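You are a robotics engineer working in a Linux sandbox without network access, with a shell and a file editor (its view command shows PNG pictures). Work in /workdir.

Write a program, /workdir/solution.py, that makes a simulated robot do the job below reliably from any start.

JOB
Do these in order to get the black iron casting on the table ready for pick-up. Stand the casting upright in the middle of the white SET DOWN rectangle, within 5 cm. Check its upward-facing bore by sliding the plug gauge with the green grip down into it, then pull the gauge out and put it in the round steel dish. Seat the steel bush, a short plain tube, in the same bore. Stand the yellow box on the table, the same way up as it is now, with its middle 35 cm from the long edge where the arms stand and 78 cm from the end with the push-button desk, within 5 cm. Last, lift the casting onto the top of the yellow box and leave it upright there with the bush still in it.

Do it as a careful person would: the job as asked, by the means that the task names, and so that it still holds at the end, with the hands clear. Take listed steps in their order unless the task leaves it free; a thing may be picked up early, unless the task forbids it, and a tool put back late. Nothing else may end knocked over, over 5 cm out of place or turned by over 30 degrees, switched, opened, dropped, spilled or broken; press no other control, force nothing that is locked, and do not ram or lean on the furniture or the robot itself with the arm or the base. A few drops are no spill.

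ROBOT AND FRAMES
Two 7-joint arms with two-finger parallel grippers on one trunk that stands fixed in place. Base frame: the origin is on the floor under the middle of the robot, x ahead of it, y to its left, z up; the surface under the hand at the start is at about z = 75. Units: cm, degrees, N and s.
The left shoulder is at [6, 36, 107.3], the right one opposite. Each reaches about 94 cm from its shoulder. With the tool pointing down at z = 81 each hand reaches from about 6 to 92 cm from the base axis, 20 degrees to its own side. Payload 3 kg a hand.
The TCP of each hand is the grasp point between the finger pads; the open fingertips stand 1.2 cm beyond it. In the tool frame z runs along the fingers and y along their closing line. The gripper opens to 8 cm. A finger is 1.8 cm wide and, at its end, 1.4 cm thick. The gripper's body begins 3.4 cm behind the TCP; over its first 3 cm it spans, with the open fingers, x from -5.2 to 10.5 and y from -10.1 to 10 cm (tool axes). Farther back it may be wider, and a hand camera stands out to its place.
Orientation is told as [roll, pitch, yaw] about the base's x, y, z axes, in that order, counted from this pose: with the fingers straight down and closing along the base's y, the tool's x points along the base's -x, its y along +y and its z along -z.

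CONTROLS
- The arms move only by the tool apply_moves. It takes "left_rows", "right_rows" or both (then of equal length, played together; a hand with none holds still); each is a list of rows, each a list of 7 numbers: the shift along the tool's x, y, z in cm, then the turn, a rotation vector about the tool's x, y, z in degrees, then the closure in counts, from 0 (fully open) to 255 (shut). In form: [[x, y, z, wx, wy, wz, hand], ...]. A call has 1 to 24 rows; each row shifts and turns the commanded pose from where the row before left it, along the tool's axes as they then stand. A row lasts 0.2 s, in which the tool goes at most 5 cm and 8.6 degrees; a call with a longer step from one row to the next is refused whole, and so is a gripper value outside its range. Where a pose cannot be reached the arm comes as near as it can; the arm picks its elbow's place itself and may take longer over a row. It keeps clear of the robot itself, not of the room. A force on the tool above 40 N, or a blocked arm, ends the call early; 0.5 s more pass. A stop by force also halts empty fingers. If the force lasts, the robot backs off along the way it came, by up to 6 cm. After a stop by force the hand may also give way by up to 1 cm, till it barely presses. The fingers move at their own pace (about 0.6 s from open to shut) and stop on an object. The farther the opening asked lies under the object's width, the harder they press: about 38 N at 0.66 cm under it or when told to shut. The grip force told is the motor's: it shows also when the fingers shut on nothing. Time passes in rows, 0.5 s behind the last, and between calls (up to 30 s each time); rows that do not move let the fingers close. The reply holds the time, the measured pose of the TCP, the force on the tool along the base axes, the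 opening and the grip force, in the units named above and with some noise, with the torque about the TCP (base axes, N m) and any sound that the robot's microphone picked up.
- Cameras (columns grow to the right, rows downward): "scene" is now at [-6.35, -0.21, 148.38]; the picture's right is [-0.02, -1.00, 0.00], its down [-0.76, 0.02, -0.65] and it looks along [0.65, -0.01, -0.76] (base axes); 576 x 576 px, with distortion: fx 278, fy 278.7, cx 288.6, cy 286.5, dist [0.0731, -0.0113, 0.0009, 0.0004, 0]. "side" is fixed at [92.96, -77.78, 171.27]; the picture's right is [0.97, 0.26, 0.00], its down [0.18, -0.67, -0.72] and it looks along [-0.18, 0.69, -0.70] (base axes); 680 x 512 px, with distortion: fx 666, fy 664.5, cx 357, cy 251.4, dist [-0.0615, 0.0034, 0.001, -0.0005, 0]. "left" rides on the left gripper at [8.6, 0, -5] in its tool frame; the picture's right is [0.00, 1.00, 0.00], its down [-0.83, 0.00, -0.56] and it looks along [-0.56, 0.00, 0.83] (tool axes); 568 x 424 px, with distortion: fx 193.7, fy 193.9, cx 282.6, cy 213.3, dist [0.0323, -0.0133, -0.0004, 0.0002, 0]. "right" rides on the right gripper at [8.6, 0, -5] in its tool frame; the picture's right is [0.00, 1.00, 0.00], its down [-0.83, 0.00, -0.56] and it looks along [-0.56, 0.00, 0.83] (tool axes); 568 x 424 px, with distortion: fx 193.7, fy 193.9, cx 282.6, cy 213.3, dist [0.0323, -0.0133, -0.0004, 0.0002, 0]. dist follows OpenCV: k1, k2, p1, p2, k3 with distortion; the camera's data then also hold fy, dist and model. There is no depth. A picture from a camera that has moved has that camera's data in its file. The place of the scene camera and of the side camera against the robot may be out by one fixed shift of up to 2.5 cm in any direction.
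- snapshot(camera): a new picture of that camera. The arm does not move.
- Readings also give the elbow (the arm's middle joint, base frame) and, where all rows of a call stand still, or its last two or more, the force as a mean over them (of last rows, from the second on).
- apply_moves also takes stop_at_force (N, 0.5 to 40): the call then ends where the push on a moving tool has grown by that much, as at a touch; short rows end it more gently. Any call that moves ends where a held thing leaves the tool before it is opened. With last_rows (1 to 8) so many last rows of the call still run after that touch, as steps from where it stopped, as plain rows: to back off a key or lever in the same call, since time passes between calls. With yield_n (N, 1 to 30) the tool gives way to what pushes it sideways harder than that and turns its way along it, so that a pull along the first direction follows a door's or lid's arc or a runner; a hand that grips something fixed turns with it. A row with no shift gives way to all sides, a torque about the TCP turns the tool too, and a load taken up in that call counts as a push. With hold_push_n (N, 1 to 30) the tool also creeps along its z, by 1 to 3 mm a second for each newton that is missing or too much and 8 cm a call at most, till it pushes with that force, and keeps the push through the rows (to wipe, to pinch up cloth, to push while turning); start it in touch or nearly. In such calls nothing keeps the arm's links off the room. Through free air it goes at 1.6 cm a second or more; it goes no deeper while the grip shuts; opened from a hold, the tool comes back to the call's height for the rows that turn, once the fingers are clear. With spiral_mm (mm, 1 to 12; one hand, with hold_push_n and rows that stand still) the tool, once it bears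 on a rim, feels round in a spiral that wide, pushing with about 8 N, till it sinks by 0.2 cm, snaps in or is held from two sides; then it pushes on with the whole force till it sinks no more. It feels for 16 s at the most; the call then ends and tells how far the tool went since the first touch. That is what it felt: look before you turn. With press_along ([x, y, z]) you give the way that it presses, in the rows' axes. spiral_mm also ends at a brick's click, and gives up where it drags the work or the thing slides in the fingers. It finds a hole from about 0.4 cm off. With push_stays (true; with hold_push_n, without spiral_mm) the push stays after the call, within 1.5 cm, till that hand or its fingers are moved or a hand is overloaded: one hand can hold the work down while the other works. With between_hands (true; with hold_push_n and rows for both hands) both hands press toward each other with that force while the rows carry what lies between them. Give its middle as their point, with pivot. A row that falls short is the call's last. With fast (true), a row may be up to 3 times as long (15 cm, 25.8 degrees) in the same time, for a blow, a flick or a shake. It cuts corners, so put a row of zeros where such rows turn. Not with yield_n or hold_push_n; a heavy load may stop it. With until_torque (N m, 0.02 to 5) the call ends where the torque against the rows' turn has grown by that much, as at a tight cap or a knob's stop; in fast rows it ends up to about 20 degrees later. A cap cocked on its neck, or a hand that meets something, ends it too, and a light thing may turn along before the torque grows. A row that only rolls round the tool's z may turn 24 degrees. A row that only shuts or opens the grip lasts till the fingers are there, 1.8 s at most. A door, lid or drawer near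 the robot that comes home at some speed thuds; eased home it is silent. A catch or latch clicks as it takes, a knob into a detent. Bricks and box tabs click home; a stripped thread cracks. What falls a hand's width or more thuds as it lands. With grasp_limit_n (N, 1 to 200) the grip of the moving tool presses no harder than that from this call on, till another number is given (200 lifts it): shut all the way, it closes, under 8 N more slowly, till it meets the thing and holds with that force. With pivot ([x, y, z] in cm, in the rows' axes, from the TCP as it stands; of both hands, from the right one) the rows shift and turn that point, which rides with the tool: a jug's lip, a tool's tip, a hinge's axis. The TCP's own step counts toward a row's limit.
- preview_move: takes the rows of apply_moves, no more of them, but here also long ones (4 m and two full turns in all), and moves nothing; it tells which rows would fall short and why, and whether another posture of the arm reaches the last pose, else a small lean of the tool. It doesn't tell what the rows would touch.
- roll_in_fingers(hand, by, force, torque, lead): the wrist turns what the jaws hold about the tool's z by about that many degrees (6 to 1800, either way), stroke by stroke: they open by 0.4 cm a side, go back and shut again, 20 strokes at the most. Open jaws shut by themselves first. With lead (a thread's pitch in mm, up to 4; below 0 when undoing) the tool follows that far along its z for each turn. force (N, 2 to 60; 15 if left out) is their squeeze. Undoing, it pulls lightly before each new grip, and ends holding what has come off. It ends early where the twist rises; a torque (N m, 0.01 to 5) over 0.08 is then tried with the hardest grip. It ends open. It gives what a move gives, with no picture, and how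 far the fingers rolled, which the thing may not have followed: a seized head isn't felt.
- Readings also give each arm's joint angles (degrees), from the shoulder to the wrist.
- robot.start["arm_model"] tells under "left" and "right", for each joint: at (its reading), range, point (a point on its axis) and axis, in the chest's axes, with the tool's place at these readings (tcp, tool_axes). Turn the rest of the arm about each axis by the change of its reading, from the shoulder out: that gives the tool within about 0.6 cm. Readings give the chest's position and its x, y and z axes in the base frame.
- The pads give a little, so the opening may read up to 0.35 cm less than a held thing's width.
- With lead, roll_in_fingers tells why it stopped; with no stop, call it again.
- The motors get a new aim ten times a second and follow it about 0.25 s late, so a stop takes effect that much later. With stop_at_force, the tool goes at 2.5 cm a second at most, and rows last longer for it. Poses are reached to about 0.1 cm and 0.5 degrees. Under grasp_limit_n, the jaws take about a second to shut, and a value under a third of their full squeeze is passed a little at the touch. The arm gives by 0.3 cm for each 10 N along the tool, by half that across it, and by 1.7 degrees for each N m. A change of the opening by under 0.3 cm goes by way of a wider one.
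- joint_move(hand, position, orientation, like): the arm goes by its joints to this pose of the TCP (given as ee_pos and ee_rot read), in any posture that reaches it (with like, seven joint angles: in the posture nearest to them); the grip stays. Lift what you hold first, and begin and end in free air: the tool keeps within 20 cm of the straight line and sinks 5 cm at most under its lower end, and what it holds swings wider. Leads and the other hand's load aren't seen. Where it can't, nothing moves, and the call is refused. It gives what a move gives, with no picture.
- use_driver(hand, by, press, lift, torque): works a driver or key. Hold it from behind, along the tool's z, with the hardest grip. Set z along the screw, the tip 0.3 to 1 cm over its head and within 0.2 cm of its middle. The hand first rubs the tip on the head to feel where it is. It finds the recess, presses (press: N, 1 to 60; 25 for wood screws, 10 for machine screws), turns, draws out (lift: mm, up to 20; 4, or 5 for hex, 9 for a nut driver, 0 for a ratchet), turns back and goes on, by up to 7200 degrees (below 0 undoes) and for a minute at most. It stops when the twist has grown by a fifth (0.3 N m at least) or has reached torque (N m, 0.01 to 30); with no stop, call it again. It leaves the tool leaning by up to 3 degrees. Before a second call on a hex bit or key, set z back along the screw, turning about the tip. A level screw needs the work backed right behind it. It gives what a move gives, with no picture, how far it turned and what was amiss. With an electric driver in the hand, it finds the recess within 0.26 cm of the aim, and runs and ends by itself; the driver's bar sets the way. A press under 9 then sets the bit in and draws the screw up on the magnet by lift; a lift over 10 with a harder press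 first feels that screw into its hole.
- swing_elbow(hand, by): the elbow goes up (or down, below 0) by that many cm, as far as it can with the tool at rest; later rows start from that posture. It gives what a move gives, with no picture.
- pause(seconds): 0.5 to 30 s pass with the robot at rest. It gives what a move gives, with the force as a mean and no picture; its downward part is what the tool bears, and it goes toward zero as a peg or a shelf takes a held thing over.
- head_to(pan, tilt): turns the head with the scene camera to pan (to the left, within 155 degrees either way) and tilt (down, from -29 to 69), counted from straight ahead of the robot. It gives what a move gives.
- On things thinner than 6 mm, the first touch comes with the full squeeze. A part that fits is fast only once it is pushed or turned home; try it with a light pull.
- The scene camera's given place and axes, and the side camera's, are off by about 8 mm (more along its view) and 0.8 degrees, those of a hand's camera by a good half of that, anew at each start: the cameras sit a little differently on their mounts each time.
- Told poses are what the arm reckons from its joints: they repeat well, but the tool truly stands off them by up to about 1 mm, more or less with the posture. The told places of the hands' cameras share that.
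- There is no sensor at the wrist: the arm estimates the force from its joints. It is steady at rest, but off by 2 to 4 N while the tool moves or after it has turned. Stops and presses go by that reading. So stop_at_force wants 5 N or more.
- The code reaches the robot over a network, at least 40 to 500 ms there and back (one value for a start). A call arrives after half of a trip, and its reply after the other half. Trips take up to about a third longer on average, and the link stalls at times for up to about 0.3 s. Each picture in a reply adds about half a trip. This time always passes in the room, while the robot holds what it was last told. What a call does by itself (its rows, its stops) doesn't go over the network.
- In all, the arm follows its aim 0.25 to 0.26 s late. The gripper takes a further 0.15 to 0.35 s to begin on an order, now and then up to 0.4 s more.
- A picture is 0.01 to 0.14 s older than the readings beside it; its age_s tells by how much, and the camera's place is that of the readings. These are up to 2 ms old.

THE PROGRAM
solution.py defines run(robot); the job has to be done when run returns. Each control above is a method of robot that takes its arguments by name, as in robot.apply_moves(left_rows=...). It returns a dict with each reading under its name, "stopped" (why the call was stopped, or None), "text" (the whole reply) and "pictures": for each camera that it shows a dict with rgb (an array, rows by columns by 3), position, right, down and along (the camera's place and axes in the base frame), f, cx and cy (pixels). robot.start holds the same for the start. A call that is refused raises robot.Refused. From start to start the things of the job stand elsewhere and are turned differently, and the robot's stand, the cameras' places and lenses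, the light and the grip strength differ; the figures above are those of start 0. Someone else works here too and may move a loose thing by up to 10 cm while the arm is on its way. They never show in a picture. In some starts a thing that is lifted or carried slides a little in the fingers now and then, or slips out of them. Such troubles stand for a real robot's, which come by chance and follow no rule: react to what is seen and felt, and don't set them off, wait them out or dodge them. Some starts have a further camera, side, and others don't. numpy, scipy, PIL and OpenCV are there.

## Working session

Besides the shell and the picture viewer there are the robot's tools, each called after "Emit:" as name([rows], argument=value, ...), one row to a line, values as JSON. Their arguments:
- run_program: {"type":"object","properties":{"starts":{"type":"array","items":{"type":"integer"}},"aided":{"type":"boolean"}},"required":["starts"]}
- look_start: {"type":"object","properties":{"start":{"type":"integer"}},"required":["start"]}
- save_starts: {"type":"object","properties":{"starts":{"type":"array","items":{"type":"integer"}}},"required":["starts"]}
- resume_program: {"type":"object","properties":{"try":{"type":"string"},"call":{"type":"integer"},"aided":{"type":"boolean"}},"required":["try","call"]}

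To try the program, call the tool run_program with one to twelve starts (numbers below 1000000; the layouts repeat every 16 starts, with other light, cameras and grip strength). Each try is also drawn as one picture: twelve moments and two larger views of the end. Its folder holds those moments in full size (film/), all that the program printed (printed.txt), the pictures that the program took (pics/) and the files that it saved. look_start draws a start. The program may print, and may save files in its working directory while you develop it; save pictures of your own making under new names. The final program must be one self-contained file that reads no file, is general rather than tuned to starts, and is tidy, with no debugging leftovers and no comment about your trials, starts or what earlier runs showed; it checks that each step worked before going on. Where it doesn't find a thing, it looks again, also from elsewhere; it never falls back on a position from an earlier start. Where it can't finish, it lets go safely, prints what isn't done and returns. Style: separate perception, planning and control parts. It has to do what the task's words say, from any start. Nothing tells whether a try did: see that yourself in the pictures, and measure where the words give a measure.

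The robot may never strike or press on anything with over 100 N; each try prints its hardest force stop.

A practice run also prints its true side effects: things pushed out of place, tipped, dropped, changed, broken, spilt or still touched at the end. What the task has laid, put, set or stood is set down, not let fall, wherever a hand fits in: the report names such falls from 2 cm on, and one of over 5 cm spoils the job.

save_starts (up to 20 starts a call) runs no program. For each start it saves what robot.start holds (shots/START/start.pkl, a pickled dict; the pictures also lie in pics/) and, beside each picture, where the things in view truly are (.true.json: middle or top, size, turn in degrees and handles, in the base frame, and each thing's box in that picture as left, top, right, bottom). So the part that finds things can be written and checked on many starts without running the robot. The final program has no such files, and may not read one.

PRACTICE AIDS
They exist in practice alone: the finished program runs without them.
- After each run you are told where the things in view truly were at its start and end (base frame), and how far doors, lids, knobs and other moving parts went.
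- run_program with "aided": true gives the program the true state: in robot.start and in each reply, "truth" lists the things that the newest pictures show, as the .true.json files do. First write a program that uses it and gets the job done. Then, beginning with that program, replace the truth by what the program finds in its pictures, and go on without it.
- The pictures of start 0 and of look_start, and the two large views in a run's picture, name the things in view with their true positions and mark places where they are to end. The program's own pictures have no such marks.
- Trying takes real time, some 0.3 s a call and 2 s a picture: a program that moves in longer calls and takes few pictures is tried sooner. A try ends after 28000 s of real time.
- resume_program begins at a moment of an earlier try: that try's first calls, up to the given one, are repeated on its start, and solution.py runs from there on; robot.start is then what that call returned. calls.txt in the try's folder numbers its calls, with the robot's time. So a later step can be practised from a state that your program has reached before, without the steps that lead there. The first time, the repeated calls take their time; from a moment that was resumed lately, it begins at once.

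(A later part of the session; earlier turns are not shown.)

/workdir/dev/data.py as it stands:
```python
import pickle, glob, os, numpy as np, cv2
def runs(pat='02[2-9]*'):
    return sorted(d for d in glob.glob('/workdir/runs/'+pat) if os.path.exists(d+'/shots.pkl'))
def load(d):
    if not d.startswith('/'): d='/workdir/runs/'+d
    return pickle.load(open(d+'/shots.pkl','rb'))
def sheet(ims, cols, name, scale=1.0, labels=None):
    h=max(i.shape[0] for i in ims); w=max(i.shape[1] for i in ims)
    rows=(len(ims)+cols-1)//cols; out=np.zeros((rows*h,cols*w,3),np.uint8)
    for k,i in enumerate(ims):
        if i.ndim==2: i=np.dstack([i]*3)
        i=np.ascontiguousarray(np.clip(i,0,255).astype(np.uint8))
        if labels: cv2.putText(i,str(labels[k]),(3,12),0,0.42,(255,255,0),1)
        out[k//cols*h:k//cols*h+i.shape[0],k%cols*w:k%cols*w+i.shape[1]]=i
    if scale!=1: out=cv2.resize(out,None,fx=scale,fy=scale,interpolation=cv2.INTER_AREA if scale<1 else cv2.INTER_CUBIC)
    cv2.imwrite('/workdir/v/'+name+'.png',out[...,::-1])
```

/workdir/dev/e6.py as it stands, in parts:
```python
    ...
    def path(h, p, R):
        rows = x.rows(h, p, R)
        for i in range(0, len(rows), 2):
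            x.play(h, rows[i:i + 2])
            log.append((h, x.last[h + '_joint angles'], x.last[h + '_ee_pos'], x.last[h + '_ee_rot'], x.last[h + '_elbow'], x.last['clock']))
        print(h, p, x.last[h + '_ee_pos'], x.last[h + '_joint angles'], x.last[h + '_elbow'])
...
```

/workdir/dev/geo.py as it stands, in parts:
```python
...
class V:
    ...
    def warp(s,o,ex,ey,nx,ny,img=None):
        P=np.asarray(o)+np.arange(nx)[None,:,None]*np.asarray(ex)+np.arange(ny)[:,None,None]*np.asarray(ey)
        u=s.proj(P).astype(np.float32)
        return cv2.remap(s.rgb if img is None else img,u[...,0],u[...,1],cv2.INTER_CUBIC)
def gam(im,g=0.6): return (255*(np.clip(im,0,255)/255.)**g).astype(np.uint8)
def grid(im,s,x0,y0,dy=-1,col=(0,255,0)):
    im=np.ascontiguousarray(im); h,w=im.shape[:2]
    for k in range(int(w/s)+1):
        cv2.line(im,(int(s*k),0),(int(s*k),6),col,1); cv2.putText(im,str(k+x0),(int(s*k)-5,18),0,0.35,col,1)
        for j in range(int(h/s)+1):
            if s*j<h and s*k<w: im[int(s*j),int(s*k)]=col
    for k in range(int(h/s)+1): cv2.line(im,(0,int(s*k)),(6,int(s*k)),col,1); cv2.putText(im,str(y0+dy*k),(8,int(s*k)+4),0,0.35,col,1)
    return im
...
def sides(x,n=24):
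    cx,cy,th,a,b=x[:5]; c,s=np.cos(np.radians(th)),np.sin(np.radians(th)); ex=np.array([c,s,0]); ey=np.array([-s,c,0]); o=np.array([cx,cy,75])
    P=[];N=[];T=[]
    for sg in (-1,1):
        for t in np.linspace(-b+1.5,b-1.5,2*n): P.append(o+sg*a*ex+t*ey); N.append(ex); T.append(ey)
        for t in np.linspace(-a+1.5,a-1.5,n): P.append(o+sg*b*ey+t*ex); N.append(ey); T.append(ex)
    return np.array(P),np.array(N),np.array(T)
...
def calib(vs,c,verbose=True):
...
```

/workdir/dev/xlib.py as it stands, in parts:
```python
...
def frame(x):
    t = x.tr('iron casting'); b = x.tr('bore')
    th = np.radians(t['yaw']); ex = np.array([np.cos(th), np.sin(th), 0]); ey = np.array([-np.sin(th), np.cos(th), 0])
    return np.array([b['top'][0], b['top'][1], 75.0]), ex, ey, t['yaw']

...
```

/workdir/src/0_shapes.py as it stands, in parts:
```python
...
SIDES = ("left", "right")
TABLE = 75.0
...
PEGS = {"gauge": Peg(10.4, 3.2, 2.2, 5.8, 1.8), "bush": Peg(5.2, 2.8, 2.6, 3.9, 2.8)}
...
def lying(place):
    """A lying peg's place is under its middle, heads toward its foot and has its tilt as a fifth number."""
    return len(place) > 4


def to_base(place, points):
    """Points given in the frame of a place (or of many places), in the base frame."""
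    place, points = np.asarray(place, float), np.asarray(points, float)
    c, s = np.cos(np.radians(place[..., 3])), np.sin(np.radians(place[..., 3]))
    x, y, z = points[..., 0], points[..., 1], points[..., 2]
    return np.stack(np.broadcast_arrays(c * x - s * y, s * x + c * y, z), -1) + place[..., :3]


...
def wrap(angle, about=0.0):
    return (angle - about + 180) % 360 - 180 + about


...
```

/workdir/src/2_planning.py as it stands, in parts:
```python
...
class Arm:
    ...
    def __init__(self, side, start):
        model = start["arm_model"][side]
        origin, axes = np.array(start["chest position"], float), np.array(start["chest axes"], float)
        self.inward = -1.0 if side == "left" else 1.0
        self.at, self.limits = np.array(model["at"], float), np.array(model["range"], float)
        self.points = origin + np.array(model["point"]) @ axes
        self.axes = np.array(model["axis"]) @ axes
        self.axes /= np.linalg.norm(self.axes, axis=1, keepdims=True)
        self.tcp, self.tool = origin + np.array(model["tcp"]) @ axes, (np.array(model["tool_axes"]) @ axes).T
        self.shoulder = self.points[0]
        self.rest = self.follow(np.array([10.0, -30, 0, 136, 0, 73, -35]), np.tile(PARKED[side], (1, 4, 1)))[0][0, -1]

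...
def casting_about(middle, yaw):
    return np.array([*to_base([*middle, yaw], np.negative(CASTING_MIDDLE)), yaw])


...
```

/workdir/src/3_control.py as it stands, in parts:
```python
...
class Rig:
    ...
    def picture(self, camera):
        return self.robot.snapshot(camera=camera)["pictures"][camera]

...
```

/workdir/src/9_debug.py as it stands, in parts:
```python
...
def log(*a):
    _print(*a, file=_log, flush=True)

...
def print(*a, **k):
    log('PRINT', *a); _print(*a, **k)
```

View /workdir/v/a.png

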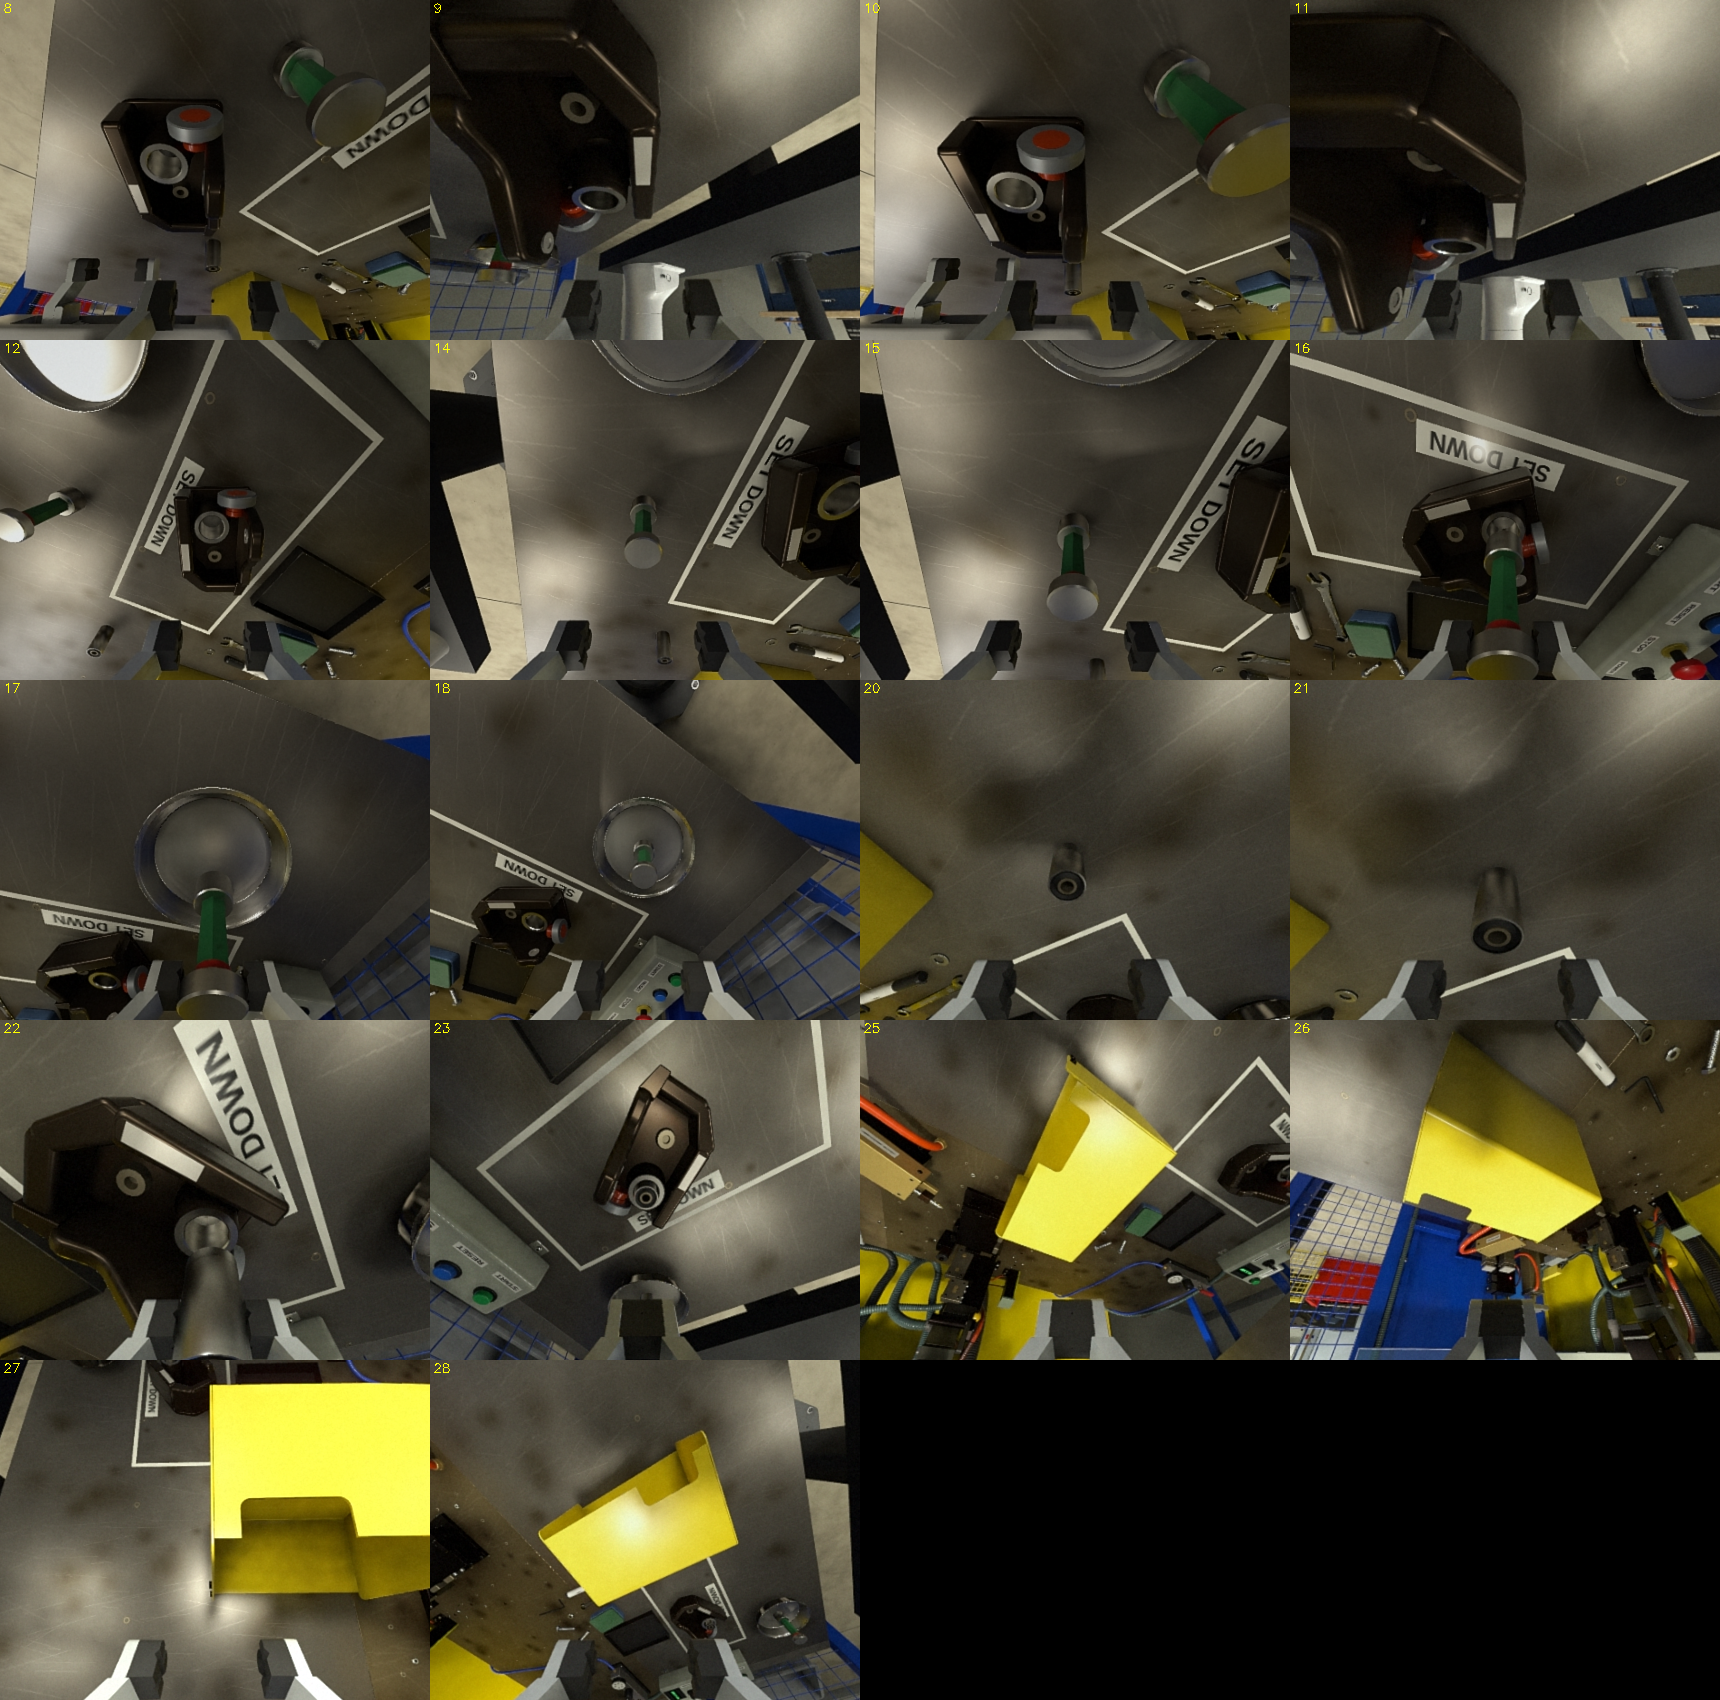

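```bash
cd /workdir && cat > src/1_perception.py <<'E'

# ======================================================================================================
# Perception
# ======================================================================================================
# Each thing is known by an outline: short pieces of its edges, in its own frame. A place is rated by how
# well the gradients of some pictures agree with the outline there, and the best places are then fitted
# to the edges themselves.

LIGHT, GREEN, YELLOW, RED, ANY = range(5)  # what is stronger on one side of an edge; ANY is light on either side
SHADES = np.array([(0.3, 0.5, 0.2), (-0.8, 0.8, 0), (0.3, 0.3, -0.6), (0.7, -0.7, 0)], np.float32)
UP, FRONT = (0, 0, 1), (1, 0, 0)
FINGER_ROW = 0.655  # under this share of its height, a hand's picture shows the hand


def pieces(points, tangents, facing, shade):
    """Rows of an outline. A piece shows from the side that it faces, and then has the shade to its left."""
    tangents = tangents / np.linalg.norm(tangents, axis=-1, keepdims=True)
    return np.column_stack([points, *(np.broadcast_to(each, points.shape) for each in (tangents, facing)),
                            np.full(len(points), shade)]).astype(np.float32)


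def chain(corners, shade, spacing, facing=UP):
    corners, rows = np.array(corners, float), []
    for start, end in zip(corners, corners[1:]):
        count = max(1, round(np.linalg.norm(end - start) / spacing))
        rows.append(pieces(start + np.outer((np.arange(count) + 0.5) / count, end - start), end - start, facing, shade))
    return np.vstack(rows)


def oblong(x0, x1, y0, y1, z):
    return [(x0, y0, z), (x1, y0, z), (x1, y1, z), (x0, y1, z), (x0, y0, z)]


def arc(centre, radius, shade, count, span=360, facing=UP):
    """A level arc about the x axis, with the shade inside; with a span under 0, outside."""
    turn = np.radians(span * ((np.arange(count) + 0.5) / count - 0.5))
    out = np.column_stack([np.cos(turn), np.sin(turn), 0 * turn])
    return pieces(centre + radius * out, np.sign(span) * np.cross(UP, out), facing, shade)


def flanks(radius, low, high, shade, spacing, facing=FRONT):
    """The two sides of a cylinder, whose frame is always turned to the camera."""
    return np.vstack([chain([(0, radius, low), (0, radius, high)], shade, spacing, facing),
                      chain([(0, -radius, high), (0, -radius, low)], shade, spacing, facing)])


def plate(corners, shade, spacing):
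    """The edges of a thin plate, from both sides."""
    corners = np.array(corners, float)
    facing = np.cross(corners[:-1], corners[1:]).sum(0)
    return np.vstack([chain(corners, shade, spacing, facing), chain(corners[::-1], shade, spacing, -facing)])


class View:
    """A picture, freed of distortion, and the camera that took it."""

    def __init__(self, picture, on_hand):
        self.lens = np.array([[picture["f"], 0, picture["cx"]], [0, picture.get("fy", picture["f"]), picture["cy"]], [0, 0, 1]])
        self.told_point = np.array(picture["position"], float)
        self.told_axes = Rotation.from_matrix(np.array([picture[axis] for axis in ("right", "down", "along")]).T)
        self.mount(np.zeros(6))
        rgb = picture["rgb"].astype(np.float32)
        flat = cv2.undistort(np.dstack([rgb, np.ones_like(rgb[..., 0])]), self.lens, np.array(picture["dist"], float))
        self.shades = np.log(flat[..., :3] + 12) @ SHADES.T
        self.clear = ndimage.binary_erosion(flat[..., 3] > 0.99, iterations=3)
        if on_hand:
            self.clear[int(FINGER_ROW * len(rgb)):] = False
        self.cache = {}

    def mount(self, error):
        """Corrects the camera's place by a shift and a turn, both in its own axes."""
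        self.point = self.told_point + self.told_axes.apply(error[:3])
        self.axes = (self.told_axes * Rotation.from_rotvec(error[3:], degrees=True)).as_matrix()

    def hide(self, points):
        """Leaves out the part of the picture that a convex thing covers."""
        seen = (points - self.point) @ self.axes @ self.lens.T
        hull = cv2.convexHull(np.int32(seen[:, :2] / seen[:, 2:]))
        self.clear = cv2.fillConvexPoly(self.clear.astype(np.uint8), hull, 0) > 0

    def gradients(self, blur):
        """For each shade, one under the other: its gradient along the columns and rows, and where that is valid."""
        if blur not in self.cache:
            down, right = np.gradient(cv2.GaussianBlur(self.shades, (0, 0), blur), axis=(0, 1))
            self.cache[blur] = np.vstack([np.dstack([right[..., i] * blur, down[..., i] * blur, np.ones_like(down[..., i])])
                                          * self.clear[..., None] for i in range(len(SHADES))])
        return self.cache[blur]

    def project(self, outline, frames):
        """An outline in many frames: the columns and rows of its pieces, the normals toward their shades, and
        how many pixels a cm of each takes (0 where it faces away)."""
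        origins, axes = frames
        turns = (self.lens @ self.axes.T @ axes).astype(np.float32).reshape(-1, 3)
        offsets = ((origins - self.point) @ self.axes @ self.lens.T).astype(np.float32).reshape(-1, 1)
        u, v, depth = (turns @ outline[:, :3].T + offsets).reshape(len(origins), 3, -1).swapaxes(0, 1)
        du, dv, dd = (turns @ outline[:, 3:6].T).reshape(len(origins), 3, -1).swapaxes(0, 1)
        eye = ((self.point - origins)[:, None] @ axes)[:, 0].astype(np.float32)
        shown = (eye @ outline[:, 6:9].T > (outline[:, :3] * outline[:, 6:9]).sum(1)) & (depth > 2)
        depth = np.maximum(depth, 2)
        u, v = u / depth, v / depth
        du, dv = du - u * dd, dv - v * dd
        length = np.sqrt(du * du + dv * dv) + 1e-6
        return u, v, dv / length, -du / length, shown * length / depth

    def across(self, outline, u, v, nu, nv, blur):
        """The gradient across pieces and along them at these pixels, and where it is valid."""
        rows = np.clip(v, 0, len(self.clear) - 1) + outline[:, 9] % ANY * len(self.clear)
        right, down, valid = np.moveaxis(cv2.remap(self.gradients(blur), u, rows, cv2.INTER_LINEAR), 2, 0)
        return right * nu + down * nv, right * nv - down * nu, valid

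    def blur_for(self, place, step):
        """The blur at which a search with this step does not pass over an edge."""
        return max(1.0, round(step * self.lens[0, 0] / (abs(self.point[2] - place[2]) + 8)) / 2)
E
cat > dev/pe.py <<'E'
"""offline harness for perception"""
import sys, types, numpy as np, cv2, time
from data import *
np.set_printoptions(precision=2, suppress=True, linewidth=200)
src = ''.join(open('/workdir/src/' + f).read() for f in ('0_shapes.py', '1_perception.py', '2_planning.py', '3_control.py', '4_job.py'))
S = types.ModuleType('S'); sys.modules['S'] = S; exec(compile(src, 'S', 'exec'), S.__dict__)
TRUE = {"casting": "iron casting", "gauge": "plug gauge", "bush": "steel bush", "dish": "steel parts dish", "box": "yellow box", "area": "fixture table set-down area"}
def true_place(name, truths):
    T = {t['name']: t for tr in truths for t in tr}; t = T.get(TRUE[name])
    if t is None: return None
    if name == 'area': return np.array([*t['top'], 0.])
    if t['tilt'] > 5: return np.array([*t['centre'], t['yaw'], t['tilt']])
    p = np.array([*t['centre'][:2], t['foot_top_z'][0], t['yaw']], float)
    levels = 75 + np.array([0, 21.6, 1.2, 1.4, 22.8]); l = levels[np.abs(levels - p[2]).argmin()]
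    if abs(l - p[2]) < 0.35: p[2] = l
    if name == 'casting':
        p = S.casting_about(p[:3], p[3])
        if 'bore' in T: p[:2] = T['bore']['top'][:2]
    return p
E
cd dev && cat > g1.py <<'E'
# calibrate with the old code and show orthophotos of things at several heights
from pe import *
import geo
s=load(sys.argv[1]); M={}
for h in ('left','right'):
    vs=[geo.V(x['pic']) for x in s[:8] if x['cam']==h]
    M[h]=geo.calib(vs,true_place('area',[x['truth'] for x in s[:8]]))[5:]
pickle.dump(M,open('/tmp/M.pkl','wb'))
def ortho(i,name,z,half,sc):
    x=s[i]; v=geo.V(x['pic'],M[x['cam']]); p=true_place(name,[x['truth']])
    o=S.to_base(p,(-half,half,z)); ex=S.to_base([0,0,0,p[3]],(1/sc,0,0)); ey=S.to_base([0,0,0,p[3]],(0,-1/sc,0))
    return geo.grid(geo.gam(v.warp(o,ex,ey,int(2*half*sc),int(2*half*sc))),sc,-half,half)
ims=[ortho(17,'dish',4.2,9,30),ortho(17,'dish',1.4,9,30),ortho(18,'dish',4.2,9,30),ortho(5,'dish',4.2,9,30),ortho(1,'dish',4.2,9,30),ortho(1,'dish',1.4,9,30)]
sheet(ims,3,'a')
E
python g1.py 025_start0
```

```text
[66.15 12.   -0.12 10.42 20.61  0.06 -0.36 -0.25 -0.32 -0.09 -0.29] 0.05098675335591332 475 [0.04, 0.06, 0.05, 0.05]
[ 80.17  17.9   13.39  12.79  27.57  35.1   32.38  23.29 -19.09  27.51  24.75] nan 0 []
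numpy/_core/fromnumeric.py:3860: RuntimeWarning: Mean of empty slice.
  return _methods._mean(a, axis=axis, dtype=dtype,
numpy/_core/_methods.py:144: RuntimeWarning: invalid value encountered in scalar divide
  ret = ret.dtype.type(ret / rcount)
```

View /workdir/v/a.png

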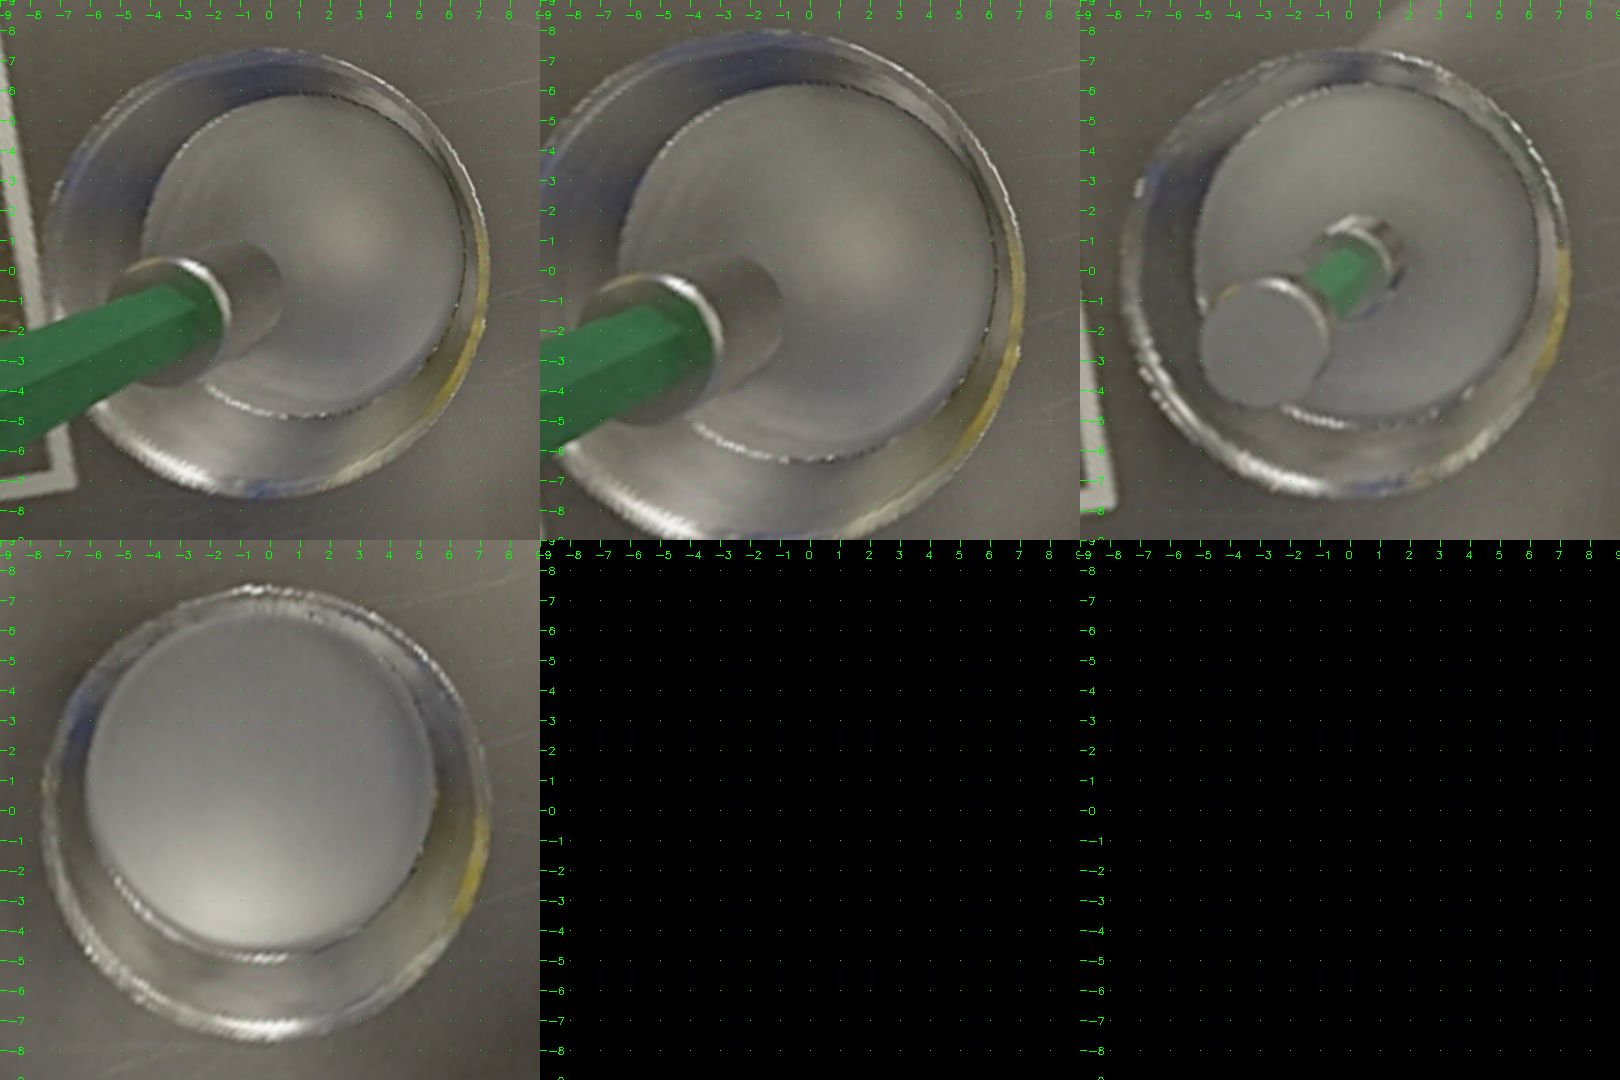

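```bash
cd /workdir && cat >> src/1_perception.py <<'E'


def frames(name, places, eye):
    """The origins and axes of a thing's outline at many places. Round things are turned to the camera's place."""
    origins, heading = places[:, :3].copy(), to_base(places[:, :4] * (0, 0, 0, 1), FRONT)
    spine = np.broadcast_to(np.array(UP, float), origins.shape)
    if lying(places[0]):
        origins[:, 2] += PEGS[name].width / 2
        spine = -heading if name == "gauge" else heading * np.sign(((eye - origins) * heading).sum(1, keepdims=True) + 1e-6)
        origins -= spine * PEGS[name].length / 2
    if name in ROUND:
        heading = np.cross(spine, np.cross(eye - origins, spine)) + 1e-6
        heading /= np.linalg.norm(heading, axis=1, keepdims=True)
    return origins, np.stack([heading, np.cross(spine, heading), spine], 2)


def rate(name, outline, views, places, step):
    """How well the pictures bear out an outline at each of many places: the agreement, summed over the pieces
    in sight, and the weight of those pieces. Both count in whole outlines."""
    agreement, seen, signed = np.zeros(len(places)), np.zeros(len(places)), outline[:, 9] != ANY
    for view in views:
        blur = view.blur_for(places[0], step)
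        for part in np.array_split(np.arange(len(places)), 1 + len(places) * len(outline) // 60000):
            *pixels, size = view.project(outline, frames(name, places[part], view.point))
            across, along, valid = view.across(outline, *pixels, blur)
            power = across * across + along * along + FAINT ** 2
            match = np.where(signed, across * np.abs(across), across * across - along * along) / power
            weight = valid * np.minimum(size / 6, 1)
            agreement[part] += (match * weight).mean(1)
            seen[part] += weight.mean(1)
    return agreement, seen


def best_places(name, outline, views, places, step, count):
    """The best rated of many places, no two of them alike."""
    agreement, seen = rate(name, outline, views, places, step)
    ranking, best = places[np.argsort(-agreement / np.sqrt(seen + 0.3))[:400 * count]], []
    while len(ranking) and len(best) < count:
        best.append(ranking[0])
        off = ranking - ranking[0]
        ranking = ranking[(np.linalg.norm(off[:, :3], axis=1) > 3 * step) | (np.abs(wrap(off[:, 3])) > 25)]
    return best


def nearest_edges(name, outline, view, place, reach):
    """The pieces of an outline that have an edge within some pixels: those pieces, their normals, how far along
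    its normal each edge lies in the picture, and how clear it is."""
    u, v, nu, nv, size = (each[0] for each in view.project(outline, frames(name, place[None], view.point)))
    offsets = np.arange(-reach, reach + 0.1, 0.5, dtype=np.float32)[:, None]
    across, along, valid = view.across(outline, u + offsets * nu, v + offsets * nv, nu, nv, 1.0)
    strength = np.where(outline[:, 9] == ANY, np.abs(across), across)
    before, at, after = strength[:-2], strength[1:-1], strength[2:]
    clarity = np.clip(at - np.abs(along[1:-1]), 0, None) * (at >= before) * (at > after) * (valid.min(0) > 0.99)
    clarity = clarity ** 2 / (clarity ** 2 + FAINT ** 2) * np.minimum(size / 6, 1)
    peak = (clarity * (1 - 0.5 * np.abs(offsets[1:-1]) / reach)).argmax(0), np.arange(len(outline))
    bend = np.minimum(before - 2 * at + after, -1e-6)[peak]
    found = u * nu + v * nv + offsets[1:-1, 0][peak[0]] + 0.25 * (before - after)[peak] / bend
    keep = clarity[peak] > 0.1
    return outline[keep], nu[keep], nv[keep], found[keep], clarity[peak][keep]


def fit(name, outline, views, place, reaches, calibrating=False):
    """Moves a place till the outline lies on the pictures' edges. Calibrating, the camera's mount moves too."""
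    def unpack(shift):
        if calibrating:
            for view in views:
                view.mount(shift[3:])
        moved = place.copy()
        moved[[0, 1, 3]] += shift[:3]
        return moved

    def misses(shift):
        moved, parts = unpack(shift), [0.1 * shift / spread]
        for view, (found, nu, nv, edge, clarity) in zip(views, edges):
            u, v = view.project(found, frames(name, moved[None], view.point))[:2]
            miss = (u[0] * nu + v[0] * nv - edge) / 0.5
            parts.append(np.sqrt(clarity) * 0.5 * miss / np.sqrt(np.sqrt(1 + miss * miss) * (1 + miss * miss / 16)))
        return np.concatenate(parts)

    spread = np.array([2, 2, 10] + [0.5] * 6 * calibrating)
    shift = np.zeros(len(spread))
    for reach in reaches:
        edges = [nearest_edges(name, outline, view, unpack(shift), reach) for view in views]
        for _ in range(3):
            miss = misses(shift)
            slopes = np.column_stack([(misses(shift + nudge) - miss) / 0.005 for nudge in np.diag(0.005 * spread)])
            shift -= spread * np.clip(np.linalg.lstsq(slopes, miss, rcond=None)[0], -0.5, 0.5)
    return unpack(shift)
E
echo
```

```text
(no output)
```

```bash
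cd /workdir && python - <<'E'
p='src/1_perception.py'; s=open(p).read()
s=s[:s.index('def fit(name')]
s+='''def fit(name, outline, views, place, reaches, calibrating=False):
    """Moves a place till the outline lies on the pictures' edges. Calibrating, the camera's mount moves too."""
    def unpack(shift):
        shift = shift * spread
        for view in views if calibrating else ():
            view.mount(shift[3:])
        return place + np.pad([shift[0], shift[1], 0, shift[2]], (0, len(place) - 4))

    def misses(shift):
        moved, parts = unpack(shift), []
        for view, (found, nu, nv, edge, _) in zip(views, edges):
            u, v = view.project(found, frames(name, moved[None], view.point))[:2]
            parts.append(u[0] * nu + v[0] * nv - edge)
        return np.concatenate(parts)

    spread = np.array([1, 1, 5] + [0.5] * 6 * calibrating)  # how far each number may well be off
    shift, unit = np.zeros(len(spread)), np.eye(len(spread))
    for reach in reaches:
        edges = [nearest_edges(name, outline, view, unpack(shift), reach) for view in views]
        clarity = np.concatenate([each[-1] for each in edges])
        miss = misses(shift)
        slopes = np.column_stack([(misses(shift + 0.02 * nudge) - miss) / 0.02 for nudge in unit])
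        step = np.zeros(len(spread))
        for _ in range(8):
            weighted = slopes.T * clarity / (1 + ((miss + slopes @ step) / (0.2 + reach / 8)) ** 2)
            step = -np.linalg.solve(weighted @ slopes + 0.3 * unit, weighted @ miss + 0.3 * shift)
        shift += step
    return unpack(shift)


def grid(middle, reach, step, yaws=(0,)):
    """Places round a place, at its level."""
    xs, ys = (np.arange(-(far // step), far // step + 1) * step for far in np.broadcast_to(reach, 2))
    offsets = np.stack(np.meshgrid(xs, ys, 0, yaws, *[0] * (len(middle) - 4)), -1)
    return offsets.reshape(-1, len(middle)) + middle


class Eyes:
    """Takes pictures and finds the things in them."""

    def __init__(self, rig):
        self.rig = rig
        self.mounts = {}  # for each hand, how its camera is off its told place

    def take(self, camera):
        view = View(self.rig.picture(camera), camera in SIDES)
        view.mount(self.mounts.get(camera, np.zeros(6)))
        return view

    def rough_area(self):
        view = self.take("scene")
        return self.locate("area", [view], grid(np.array([65, 10, TABLE, 0.0]), (25, 30), 0.5, (-4, -2, 0, 2, 4)), 0.5)

    def locate(self, name, views, places, step):
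        outline = OUTLINES[name]
        fitted = np.array([fit(name, outline, views, place, (3, 2, 1.5))
                           for place in best_places(name, outline, views, places, step, 5)])
        agreement, seen = rate(name, outline, views, fitted, 0)
        best = np.argmax(agreement / np.sqrt(seen + 0.3))
        return fitted[best], agreement[best] / (seen[best] + 0.1)

    def calibrate(self, side, views, area):
        outline = OUTLINES["area"]
        area = best_places("area", outline, views, grid(area, 6, 0.5), 1.0, 1)[0]
        area = fit("area", outline, views, area, (14, 10, 6, 4, 2, 1.5), calibrating=True)
        self.mounts[side] = views[0].error
        agreement, seen = rate("area", outline, views, area[None], 0)
        return area, agreement[0] / seen[0]
'''
s=s.replace('''        self.point = self.told_point +''','''        self.error = error
        self.point = self.told_point +''')
s=s.replace('''class View:''','''OUTLINES = {
    "area": np.vstack([chain(oblong(-10.8, 10.8, -21, 21, 0), LIGHT, 1.2), chain(oblong(-10, 10, -20.2, 20.2, 0)[::-1], LIGHT, 1.2)]),
}
ROUND = ("gauge", "bush", "dish")
FAINT = 0.035  # a gradient that counts as half an edge


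class View:''')
open(p,'w').write(s)
E
cd dev && cat > t1.py <<'E'
from pe import *
class R:
    def picture(s,c): return s.pic
out={}
for d in runs('0[12]*'):
    s=load(d)
    if len(s)<8 or 'pose' not in s[0] or s[7]['step']!='survey': continue
    rig=R(); E=S.Eyes(rig); area=true_place('area',[x['truth'] for x in s[:8]]); t=time.time(); msg=''
    for h in ('right','left'):
        vs=[S.View(x['pic'],True) for x in s[:8] if x['cam']==h]
        a,q=E.calibrate(h,vs,area+(2,-2,0,0)); msg+=f' {(a-area)[[0,1,3]]} q{q:.2f} {E.mounts[h]}'
    out[os.path.basename(d)]=E.mounts
    print(d[-11:],msg,'%.1f'%(time.time()-t))
pickle.dump(out,open('mounts.pkl','wb'))
E
python t1.py
```

```text
/014_start0  [ 0.17 -0.16 -0.01] q0.97 [ 0.07  0.2   1.23 -0.4   0.18  0.25] [0.15 0.06 0.08] q0.97 [ 0.   -0.37 -0.22 -0.31  0.05 -0.43] 0.5
/017_start0  [ 0.12 -0.1   0.17] q0.97 [ 0.08  0.18  1.23 -0.45  0.23  0.1 ] [ 0.16 -0.   -0.19] q0.97 [ 0.07 -0.31 -0.19 -0.22 -0.14 -0.21] 0.4
/018_start1  [ 0.25 -0.21 -0.86] q0.92 [ 0.78 -0.08 -0.44 -0.57 -0.18 -0.27] [ 0.03 -0.06 -0.07] q0.96 [-0.59  0.12 -0.22  0.59 -0.12 -0.04] 0.4
/018_start2  [ 0.06 -0.23 -0.28] q0.86 [ 0.29 -0.13 -0.14 -0.24  0.11  0.05] [ 0.07 -0.07  0.06] q0.92 [ 0.22 -0.12  0.09  0.15 -0.1   0.41] 0.4
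/018_start3  [0.02 0.02 0.18] q0.91 [ 0.04  0.17 -1.11  0.53  0.13  0.25] [-0.09  0.04 -0.02] q0.94 [ 0.53  0.52 -0.08 -0.08 -0.16 -0.01] 0.4
/018_start4  [ 0.13 -0.09 -0.17] q0.94 [ 0.33 -0.16  0.11 -0.03  0.36  0.63] [ 0.05  0.07 -0.03] q0.97 [ 0.57 -0.56  0.36  0.08  0.25  0.36] 0.4
/018_start5  [-0.01 -0.    0.16] q0.81 [ 0.23 -0.28  0.62 -0.03  0.23  0.24] [ 0.01  0.03 -0.03] q0.85 [ 0.26  0.39 -0.2   0.32  0.2   0.  ] 0.4
/018_start6  [-0.05  0.08  0.33] q0.85 [ 0.01  0.63 -0.32 -0.09 -0.64 -0.1 ] [-0.03 -0.05  0.11] q0.87 [-0.19  0.25  0.28  0.36 -0.01 -0.16] 0.4
/018_start7  [ 0.11 -0.01 -0.15] q0.77 [ 0.08 -0.11 -0.3   0.44  0.24  0.48] [ 0.03 -0.1  -0.12] q0.85 [ 0.01 -0.05  0.29  0.19 -0.19 -0.11] 0.4
/018_start8  [-0.12  0.   -0.13] q0.89 [-0.16 -0.03  0.16  0.28 -0.06 -0.16] [-0.02 -0.02 -0.07] q0.90 [ 0.32  0.55  0.14 -0.12  0.14 -0.4 ] 0.4
/021_start4  [ 0.09 -0.12 -0.09] q0.94 [ 0.41 -0.24  0.16 -0.11  0.34  0.58] [0.06 0.06 0.03] q0.96 [ 0.58 -0.57  0.35  0.07  0.24  0.32] 0.4
022_start10  [-0.1   0.08  0.2 ] q0.92 [ 0.16 -0.07 -0.28  0.06 -0.04 -0.61] [0.03 0.13 0.11] q0.92 [-0.02  1.05  0.46 -0.13  0.2   0.4 ] 0.4
022_start11  [ 0.07 -0.05 -0.16] q0.81 [ 0.09  0.22  1.02  0.07 -0.08  0.02] [-0.11 -0.01  0.02] q0.86 [ 0.27 -0.19  0.94 -0.16 -0.51  0.29] 0.4
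022_start12  [-0.07  0.1   0.14] q0.90 [-0.11  0.31 -0.78  0.24 -0.48 -0.18] [-0.05 -0.1  -0.12] q0.93 [ 0.66 -0.38  0.12 -0.42 -0.35 -0.06] 0.4
022_start13  [-0.03 -0.01  0.14] q0.95 [ 0.27 -0.53 -0.14  0.29 -0.17 -0.11] [ 0.23 -0.03 -0.31] q0.95 [ 0.12  0.42 -0.27  0.32 -0.12  0.28] 0.4
022_start14  [-0.13  0.02  0.39] q0.90 [-0.16  0.25  0.64  0.44 -0.   -0.05] [ 0.01  0.06 -0.12] q0.94 [ 0.2  -0.16 -0.04  0.14 -0.32  0.48] 0.3
022_start15  [-0.26 -0.02  0.39] q0.89 [ 0.1   0.03  0.14  0.57 -0.26 -0.16] [-0.02 -0.07 -0.05] q0.95 [ 0.18 -0.12 -0.65 -0.02 -0.53  0.  ] 0.3
/022_start3  [ 0.06 -0.02  0.01] q0.91 [ 0.07  0.07 -1.16  0.42  0.04  0.4 ] [-0.09  0.04 -0.03] q0.94 [ 0.53  0.49 -0.1  -0.13 -0.15 -0.01] 0.4
/022_start5  [ 0.09 -0.06 -0.13] q0.81 [ 0.27 -0.32  0.61 -0.09  0.09  0.45] [ 0.01  0.01 -0.11] q0.85 [ 0.28  0.35 -0.24  0.25  0.14  0.06] 0.3
/022_start7  [0.07 0.03 0.02] q0.77 [ 0.07 -0.08 -0.29  0.49  0.28  0.35] [ 0.03 -0.08 -0.05] q0.85 [-0.08 -0.12  0.27  0.11 -0.05 -0.16] 0.3
/022_start9  [ 0.19 -0.1  -0.06] q0.90 [-0.35 -0.   -0.17 -0.29 -0.1   0.19] [ 0.06 -0.07 -0.1 ] q0.89 [ 0.17  0.09  0.65 -0.39 -0.48  0.35] 0.3
023_start10  [ 0.03 -0.03 -0.19] q0.92 [ 0.17 -0.11 -0.29  0.02 -0.19 -0.24] [0.04 0.12 0.07] q0.92 [-0.06  1.06  0.45 -0.12  0.24  0.46] 0.3
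023_start12  [-0.12  0.15  0.29] q0.90 [-0.2   0.3  -0.79  0.22 -0.33 -0.31] [-0.07 -0.08 -0.04] q0.93 [ 0.63 -0.39  0.12 -0.39 -0.27 -0.14] 0.3
023_start14  [-0.1  -0.01  0.22] q0.91 [-0.15 -0.26  0.34 -0.35 -0.12  0.17] [0.01 0.14 0.3 ] q0.94 [ 0.11 -0.16 -0.02  0.25 -0.1   0.14] 0.3
023_start15  [-0.26 -0.02  0.38] q0.88 [ 0.12  0.04  0.15  0.57 -0.28 -0.15] [-0.   -0.08  0.05] q0.95 [ 0.2  -0.14 -0.66 -0.04 -0.53 -0.11] 0.3
024_start14  [-0.15  0.03  0.41] q0.91 [-0.15 -0.16  0.39 -0.17 -0.04  0.01] [ 0.    0.05 -0.15] q0.94 [ 0.09 -0.13 -0.04  0.22 -0.17  0.57] 0.3
/025_start0  [ 0.14 -0.12  0.11] q0.97 [ 0.07  0.17  1.24 -0.46  0.21  0.15] [ 0.13 -0.   -0.14] q0.97 [ 0.07 -0.3  -0.18 -0.22 -0.12 -0.25] 0.4
/025_start1  [ 0.21 -0.2  -0.75] q0.93 [ 0.8  -0.07 -0.41 -0.57 -0.18 -0.38] [ 0.02 -0.02  0.13] q0.96 [-0.54  0.2  -0.18  0.69 -0.12 -0.25] 0.4
025_start10  [ 0.02 -0.03 -0.17] q0.92 [ 0.2  -0.09 -0.32  0.04 -0.2  -0.28] [0.04 0.11 0.05] q0.92 [-0.05  1.04  0.45 -0.15  0.21  0.5 ] 0.3
025_start12  [-0.08  0.1   0.17] q0.90 [-0.12  0.32 -0.76  0.27 -0.44 -0.2 ] [-0.02 -0.12 -0.24] q0.93 [ 0.71 -0.4   0.12 -0.43 -0.46  0.02] 0.3
025_start15  [-0.24 -0.03  0.37] q0.89 [ 0.1   0.02  0.14  0.56 -0.28 -0.11] [-0.01 -0.08 -0.05] q0.95 [ 0.12 -0.14 -0.66 -0.05 -0.47  0.04] 0.3
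/025_start2  [ 0.11 -0.23 -0.38] q0.85 [ 0.3  -0.09 -0.12 -0.18  0.06  0.17] [ 0.07 -0.06  0.06] q0.92 [ 0.21 -0.15  0.06  0.1  -0.08  0.37] 0.3
/025_start6  [-0.1   0.1   0.49] q0.86 [-0.02  0.66 -0.29 -0.05 -0.56 -0.21] [-0.06 -0.03  0.09] q0.87 [-0.03  0.46  0.28  0.59 -0.18 -0.16] 0.3
/025_start8  [-0.19  0.05  0.02] q0.89 [-0.17 -0.12  0.13  0.13  0.   -0.3 ] [-0.02 -0.01 -0.05] q0.90 [ 0.34  0.57  0.17 -0.1   0.11 -0.44] 0.3
```

```bash
cd /workdir && python - <<'E'
p='src/1_perception.py'; s=open(p).read()
s=s.replace('''    def __init__(self, picture, on_hand):
''','''    def __init__(self, camera, picture):
        self.camera = camera
''').replace("if on_hand:","if camera in SIDES:")
s=s.replace('''            view.mount(shift[3:])''','''            view.mount(shift[3:].reshape(2, 6)[SIDES.index(view.camera)])''')
s=s.replace("[0.5] * 6 * calibrating","[0.5] * 12 * calibrating")
s=s.replace("View(self.rig.picture(camera), camera in SIDES)","View(camera, self.rig.picture(camera))")
s=s.replace("def calibrate(self, side, views, area)","def calibrate(self, views, area)")
s=s.replace("self.mounts[side] = views[0].error","self.mounts = {view.camera: view.error for view in views}")
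open(p,'w').write(s)
E
cd dev && cat > t1.py <<'E'
from pe import *
class R:
    def picture(s,c): return s.pic
out={}
for d in runs('0[12]*'):
    s=load(d)
    if len(s)<8 or 'pose' not in s[0] or s[7]['step']!='survey': continue
    rig=R(); E=S.Eyes(rig); area=true_place('area',[x['truth'] for x in s[:8]]); t=time.time(); msg=''
    vs=[S.View(x['cam'],x['pic']) for x in s[:8]]
    a,q=E.calibrate(vs,area+(2,-2,0,0)); msg+=f' {(a-area)[[0,1,3]]} q{q:.2f} {E.mounts["right"]} {E.mounts["left"]}'
    out[os.path.basename(d)]=E.mounts
    if d[-11:].strip('/')[:3] in ('018','025'): print(d[-11:],msg,'%.1f'%(time.time()-t))
pickle.dump(out,open('mounts.pkl','wb'))
E
python t1.py
cat > g1.py <<'E'
from pe import *
import geo
MM=pickle.load(open('mounts.pkl','rb')); C={}
def shots(run):
    if run not in C: C.clear(); C[run]=load(run)
    return C[run]
def ortho(run,i,name,z,half,sc,mid=(0,0),g=0.6):
    x=shots(run)[i]; v=geo.V(x['pic'],MM[run][x['cam']]); p=true_place(name,[x['truth']])
    o=S.to_base(p,(mid[0]-half,mid[1]+half,z)); ex=S.to_base([0,0,0,p[3]],(1/sc,0,0)); ey=S.to_base([0,0,0,p[3]],(0,-1/sc,0))
    return geo.grid(geo.gam(v.warp(o,ex,ey,int(2*half*sc),int(2*half*sc)),g),sc,mid[0]-half,mid[1]+half)
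if __name__=='__main__':
    r='025_start0'
    sheet([ortho(r,i,'casting',z,10,28,(3,0),0.45) for i,z in ((8,0),(12,0),(13,0),(23,0),(12,4.9),(23,4.9))],3,'a')
E
python g1.py
```

```text
/018_start1  [ 0.03 -0.07 -0.12] q0.95 [ 0.62  0.03 -0.37 -0.42  0.23 -0.84] [-0.59  0.12 -0.22  0.59 -0.14  0.  ] 0.4
/018_start2  [ 0.07 -0.13 -0.2 ] q0.89 [ 0.2   0.14 -0.09  0.09  0.17  0.03] [ 0.23 -0.08  0.11  0.18 -0.21  0.65] 0.4
/018_start3  [-0.09  0.11  0.47] q0.92 [-0.01  0.17 -1.08  0.52  0.29 -0.04] [ 0.56  0.47 -0.13 -0.12 -0.03 -0.45] 0.4
/018_start4  [0.05 0.05 0.13] q0.95 [0.3  0.34 0.34 0.77 0.5  0.22] [ 0.58 -0.58  0.35  0.06  0.28  0.26] 0.4
/018_start5  [ 0.01 -0.    0.09] q0.83 [ 0.24 -0.26  0.62 -0.01  0.19  0.28] [ 0.3   0.37 -0.21  0.31  0.17 -0.08] 0.4
/018_start6  [-0.    0.04  0.19] q0.86 [ 0.05  0.6  -0.33 -0.13 -0.74  0.04] [-0.18  0.3   0.22  0.4   0.01 -0.26] 0.4
/018_start7  [ 0.03 -0.06  0.04] q0.81 [ 0.09 -0.16 -0.25  0.4   0.3   0.33] [-0.   -0.06  0.28  0.18 -0.11 -0.26] 0.4
/018_start8  [-0.02 -0.06 -0.35] q0.90 [-0.11 -0.08  0.11  0.2  -0.22  0.09] [ 0.34  0.58  0.16 -0.1   0.02 -0.18] 0.4
/025_start0  [ 0.13 -0.03  0.09] q0.97 [ 0.03  0.4   1.28 -0.14  0.28  0.05] [ 0.08 -0.33 -0.2  -0.25 -0.09 -0.37] 0.4
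/025_start1  [ 0.03 -0.05 -0.02] q0.95 [ 0.65  0.17 -0.3  -0.23  0.19 -0.91] [-0.53  0.21 -0.18  0.69 -0.18 -0.13] 0.4
025_start10  [ 0.03  0.01 -0.18] q0.92 [ 0.19 -0.03 -0.34  0.11 -0.19 -0.3 ] [-0.02  1.06  0.47 -0.12  0.07  0.75] 0.4
025_start12  [-0.02 -0.05 -0.04] q0.92 [-0.08  0.19 -0.76  0.12 -0.58  0.01] [ 0.7  -0.42  0.11 -0.45 -0.36 -0.19] 0.4
025_start15  [-0.01 -0.14 -0.27] q0.92 [ 0.18 -0.05  0.06  0.48 -0.61  0.47] [ 0.15 -0.14 -0.65 -0.06 -0.6   0.23] 0.4
/025_start2  [ 0.07 -0.13 -0.18] q0.89 [ 0.23  0.16 -0.03  0.15  0.17  0.02] [ 0.19 -0.14  0.07  0.09 -0.16  0.61] 0.4
/025_start6  [-0.07  0.06  0.36] q0.86 [ 0.01  0.62 -0.3  -0.09 -0.63 -0.09] [ 0.1   0.44  0.3   0.59 -0.18 -0.64] 0.4
/025_start8  [-0.02 -0.06 -0.38] q0.89 [-0.06 -0.24  0.04 -0.06 -0.29  0.13] [ 0.36  0.59  0.19 -0.1  -0.03 -0.18] 0.4
```

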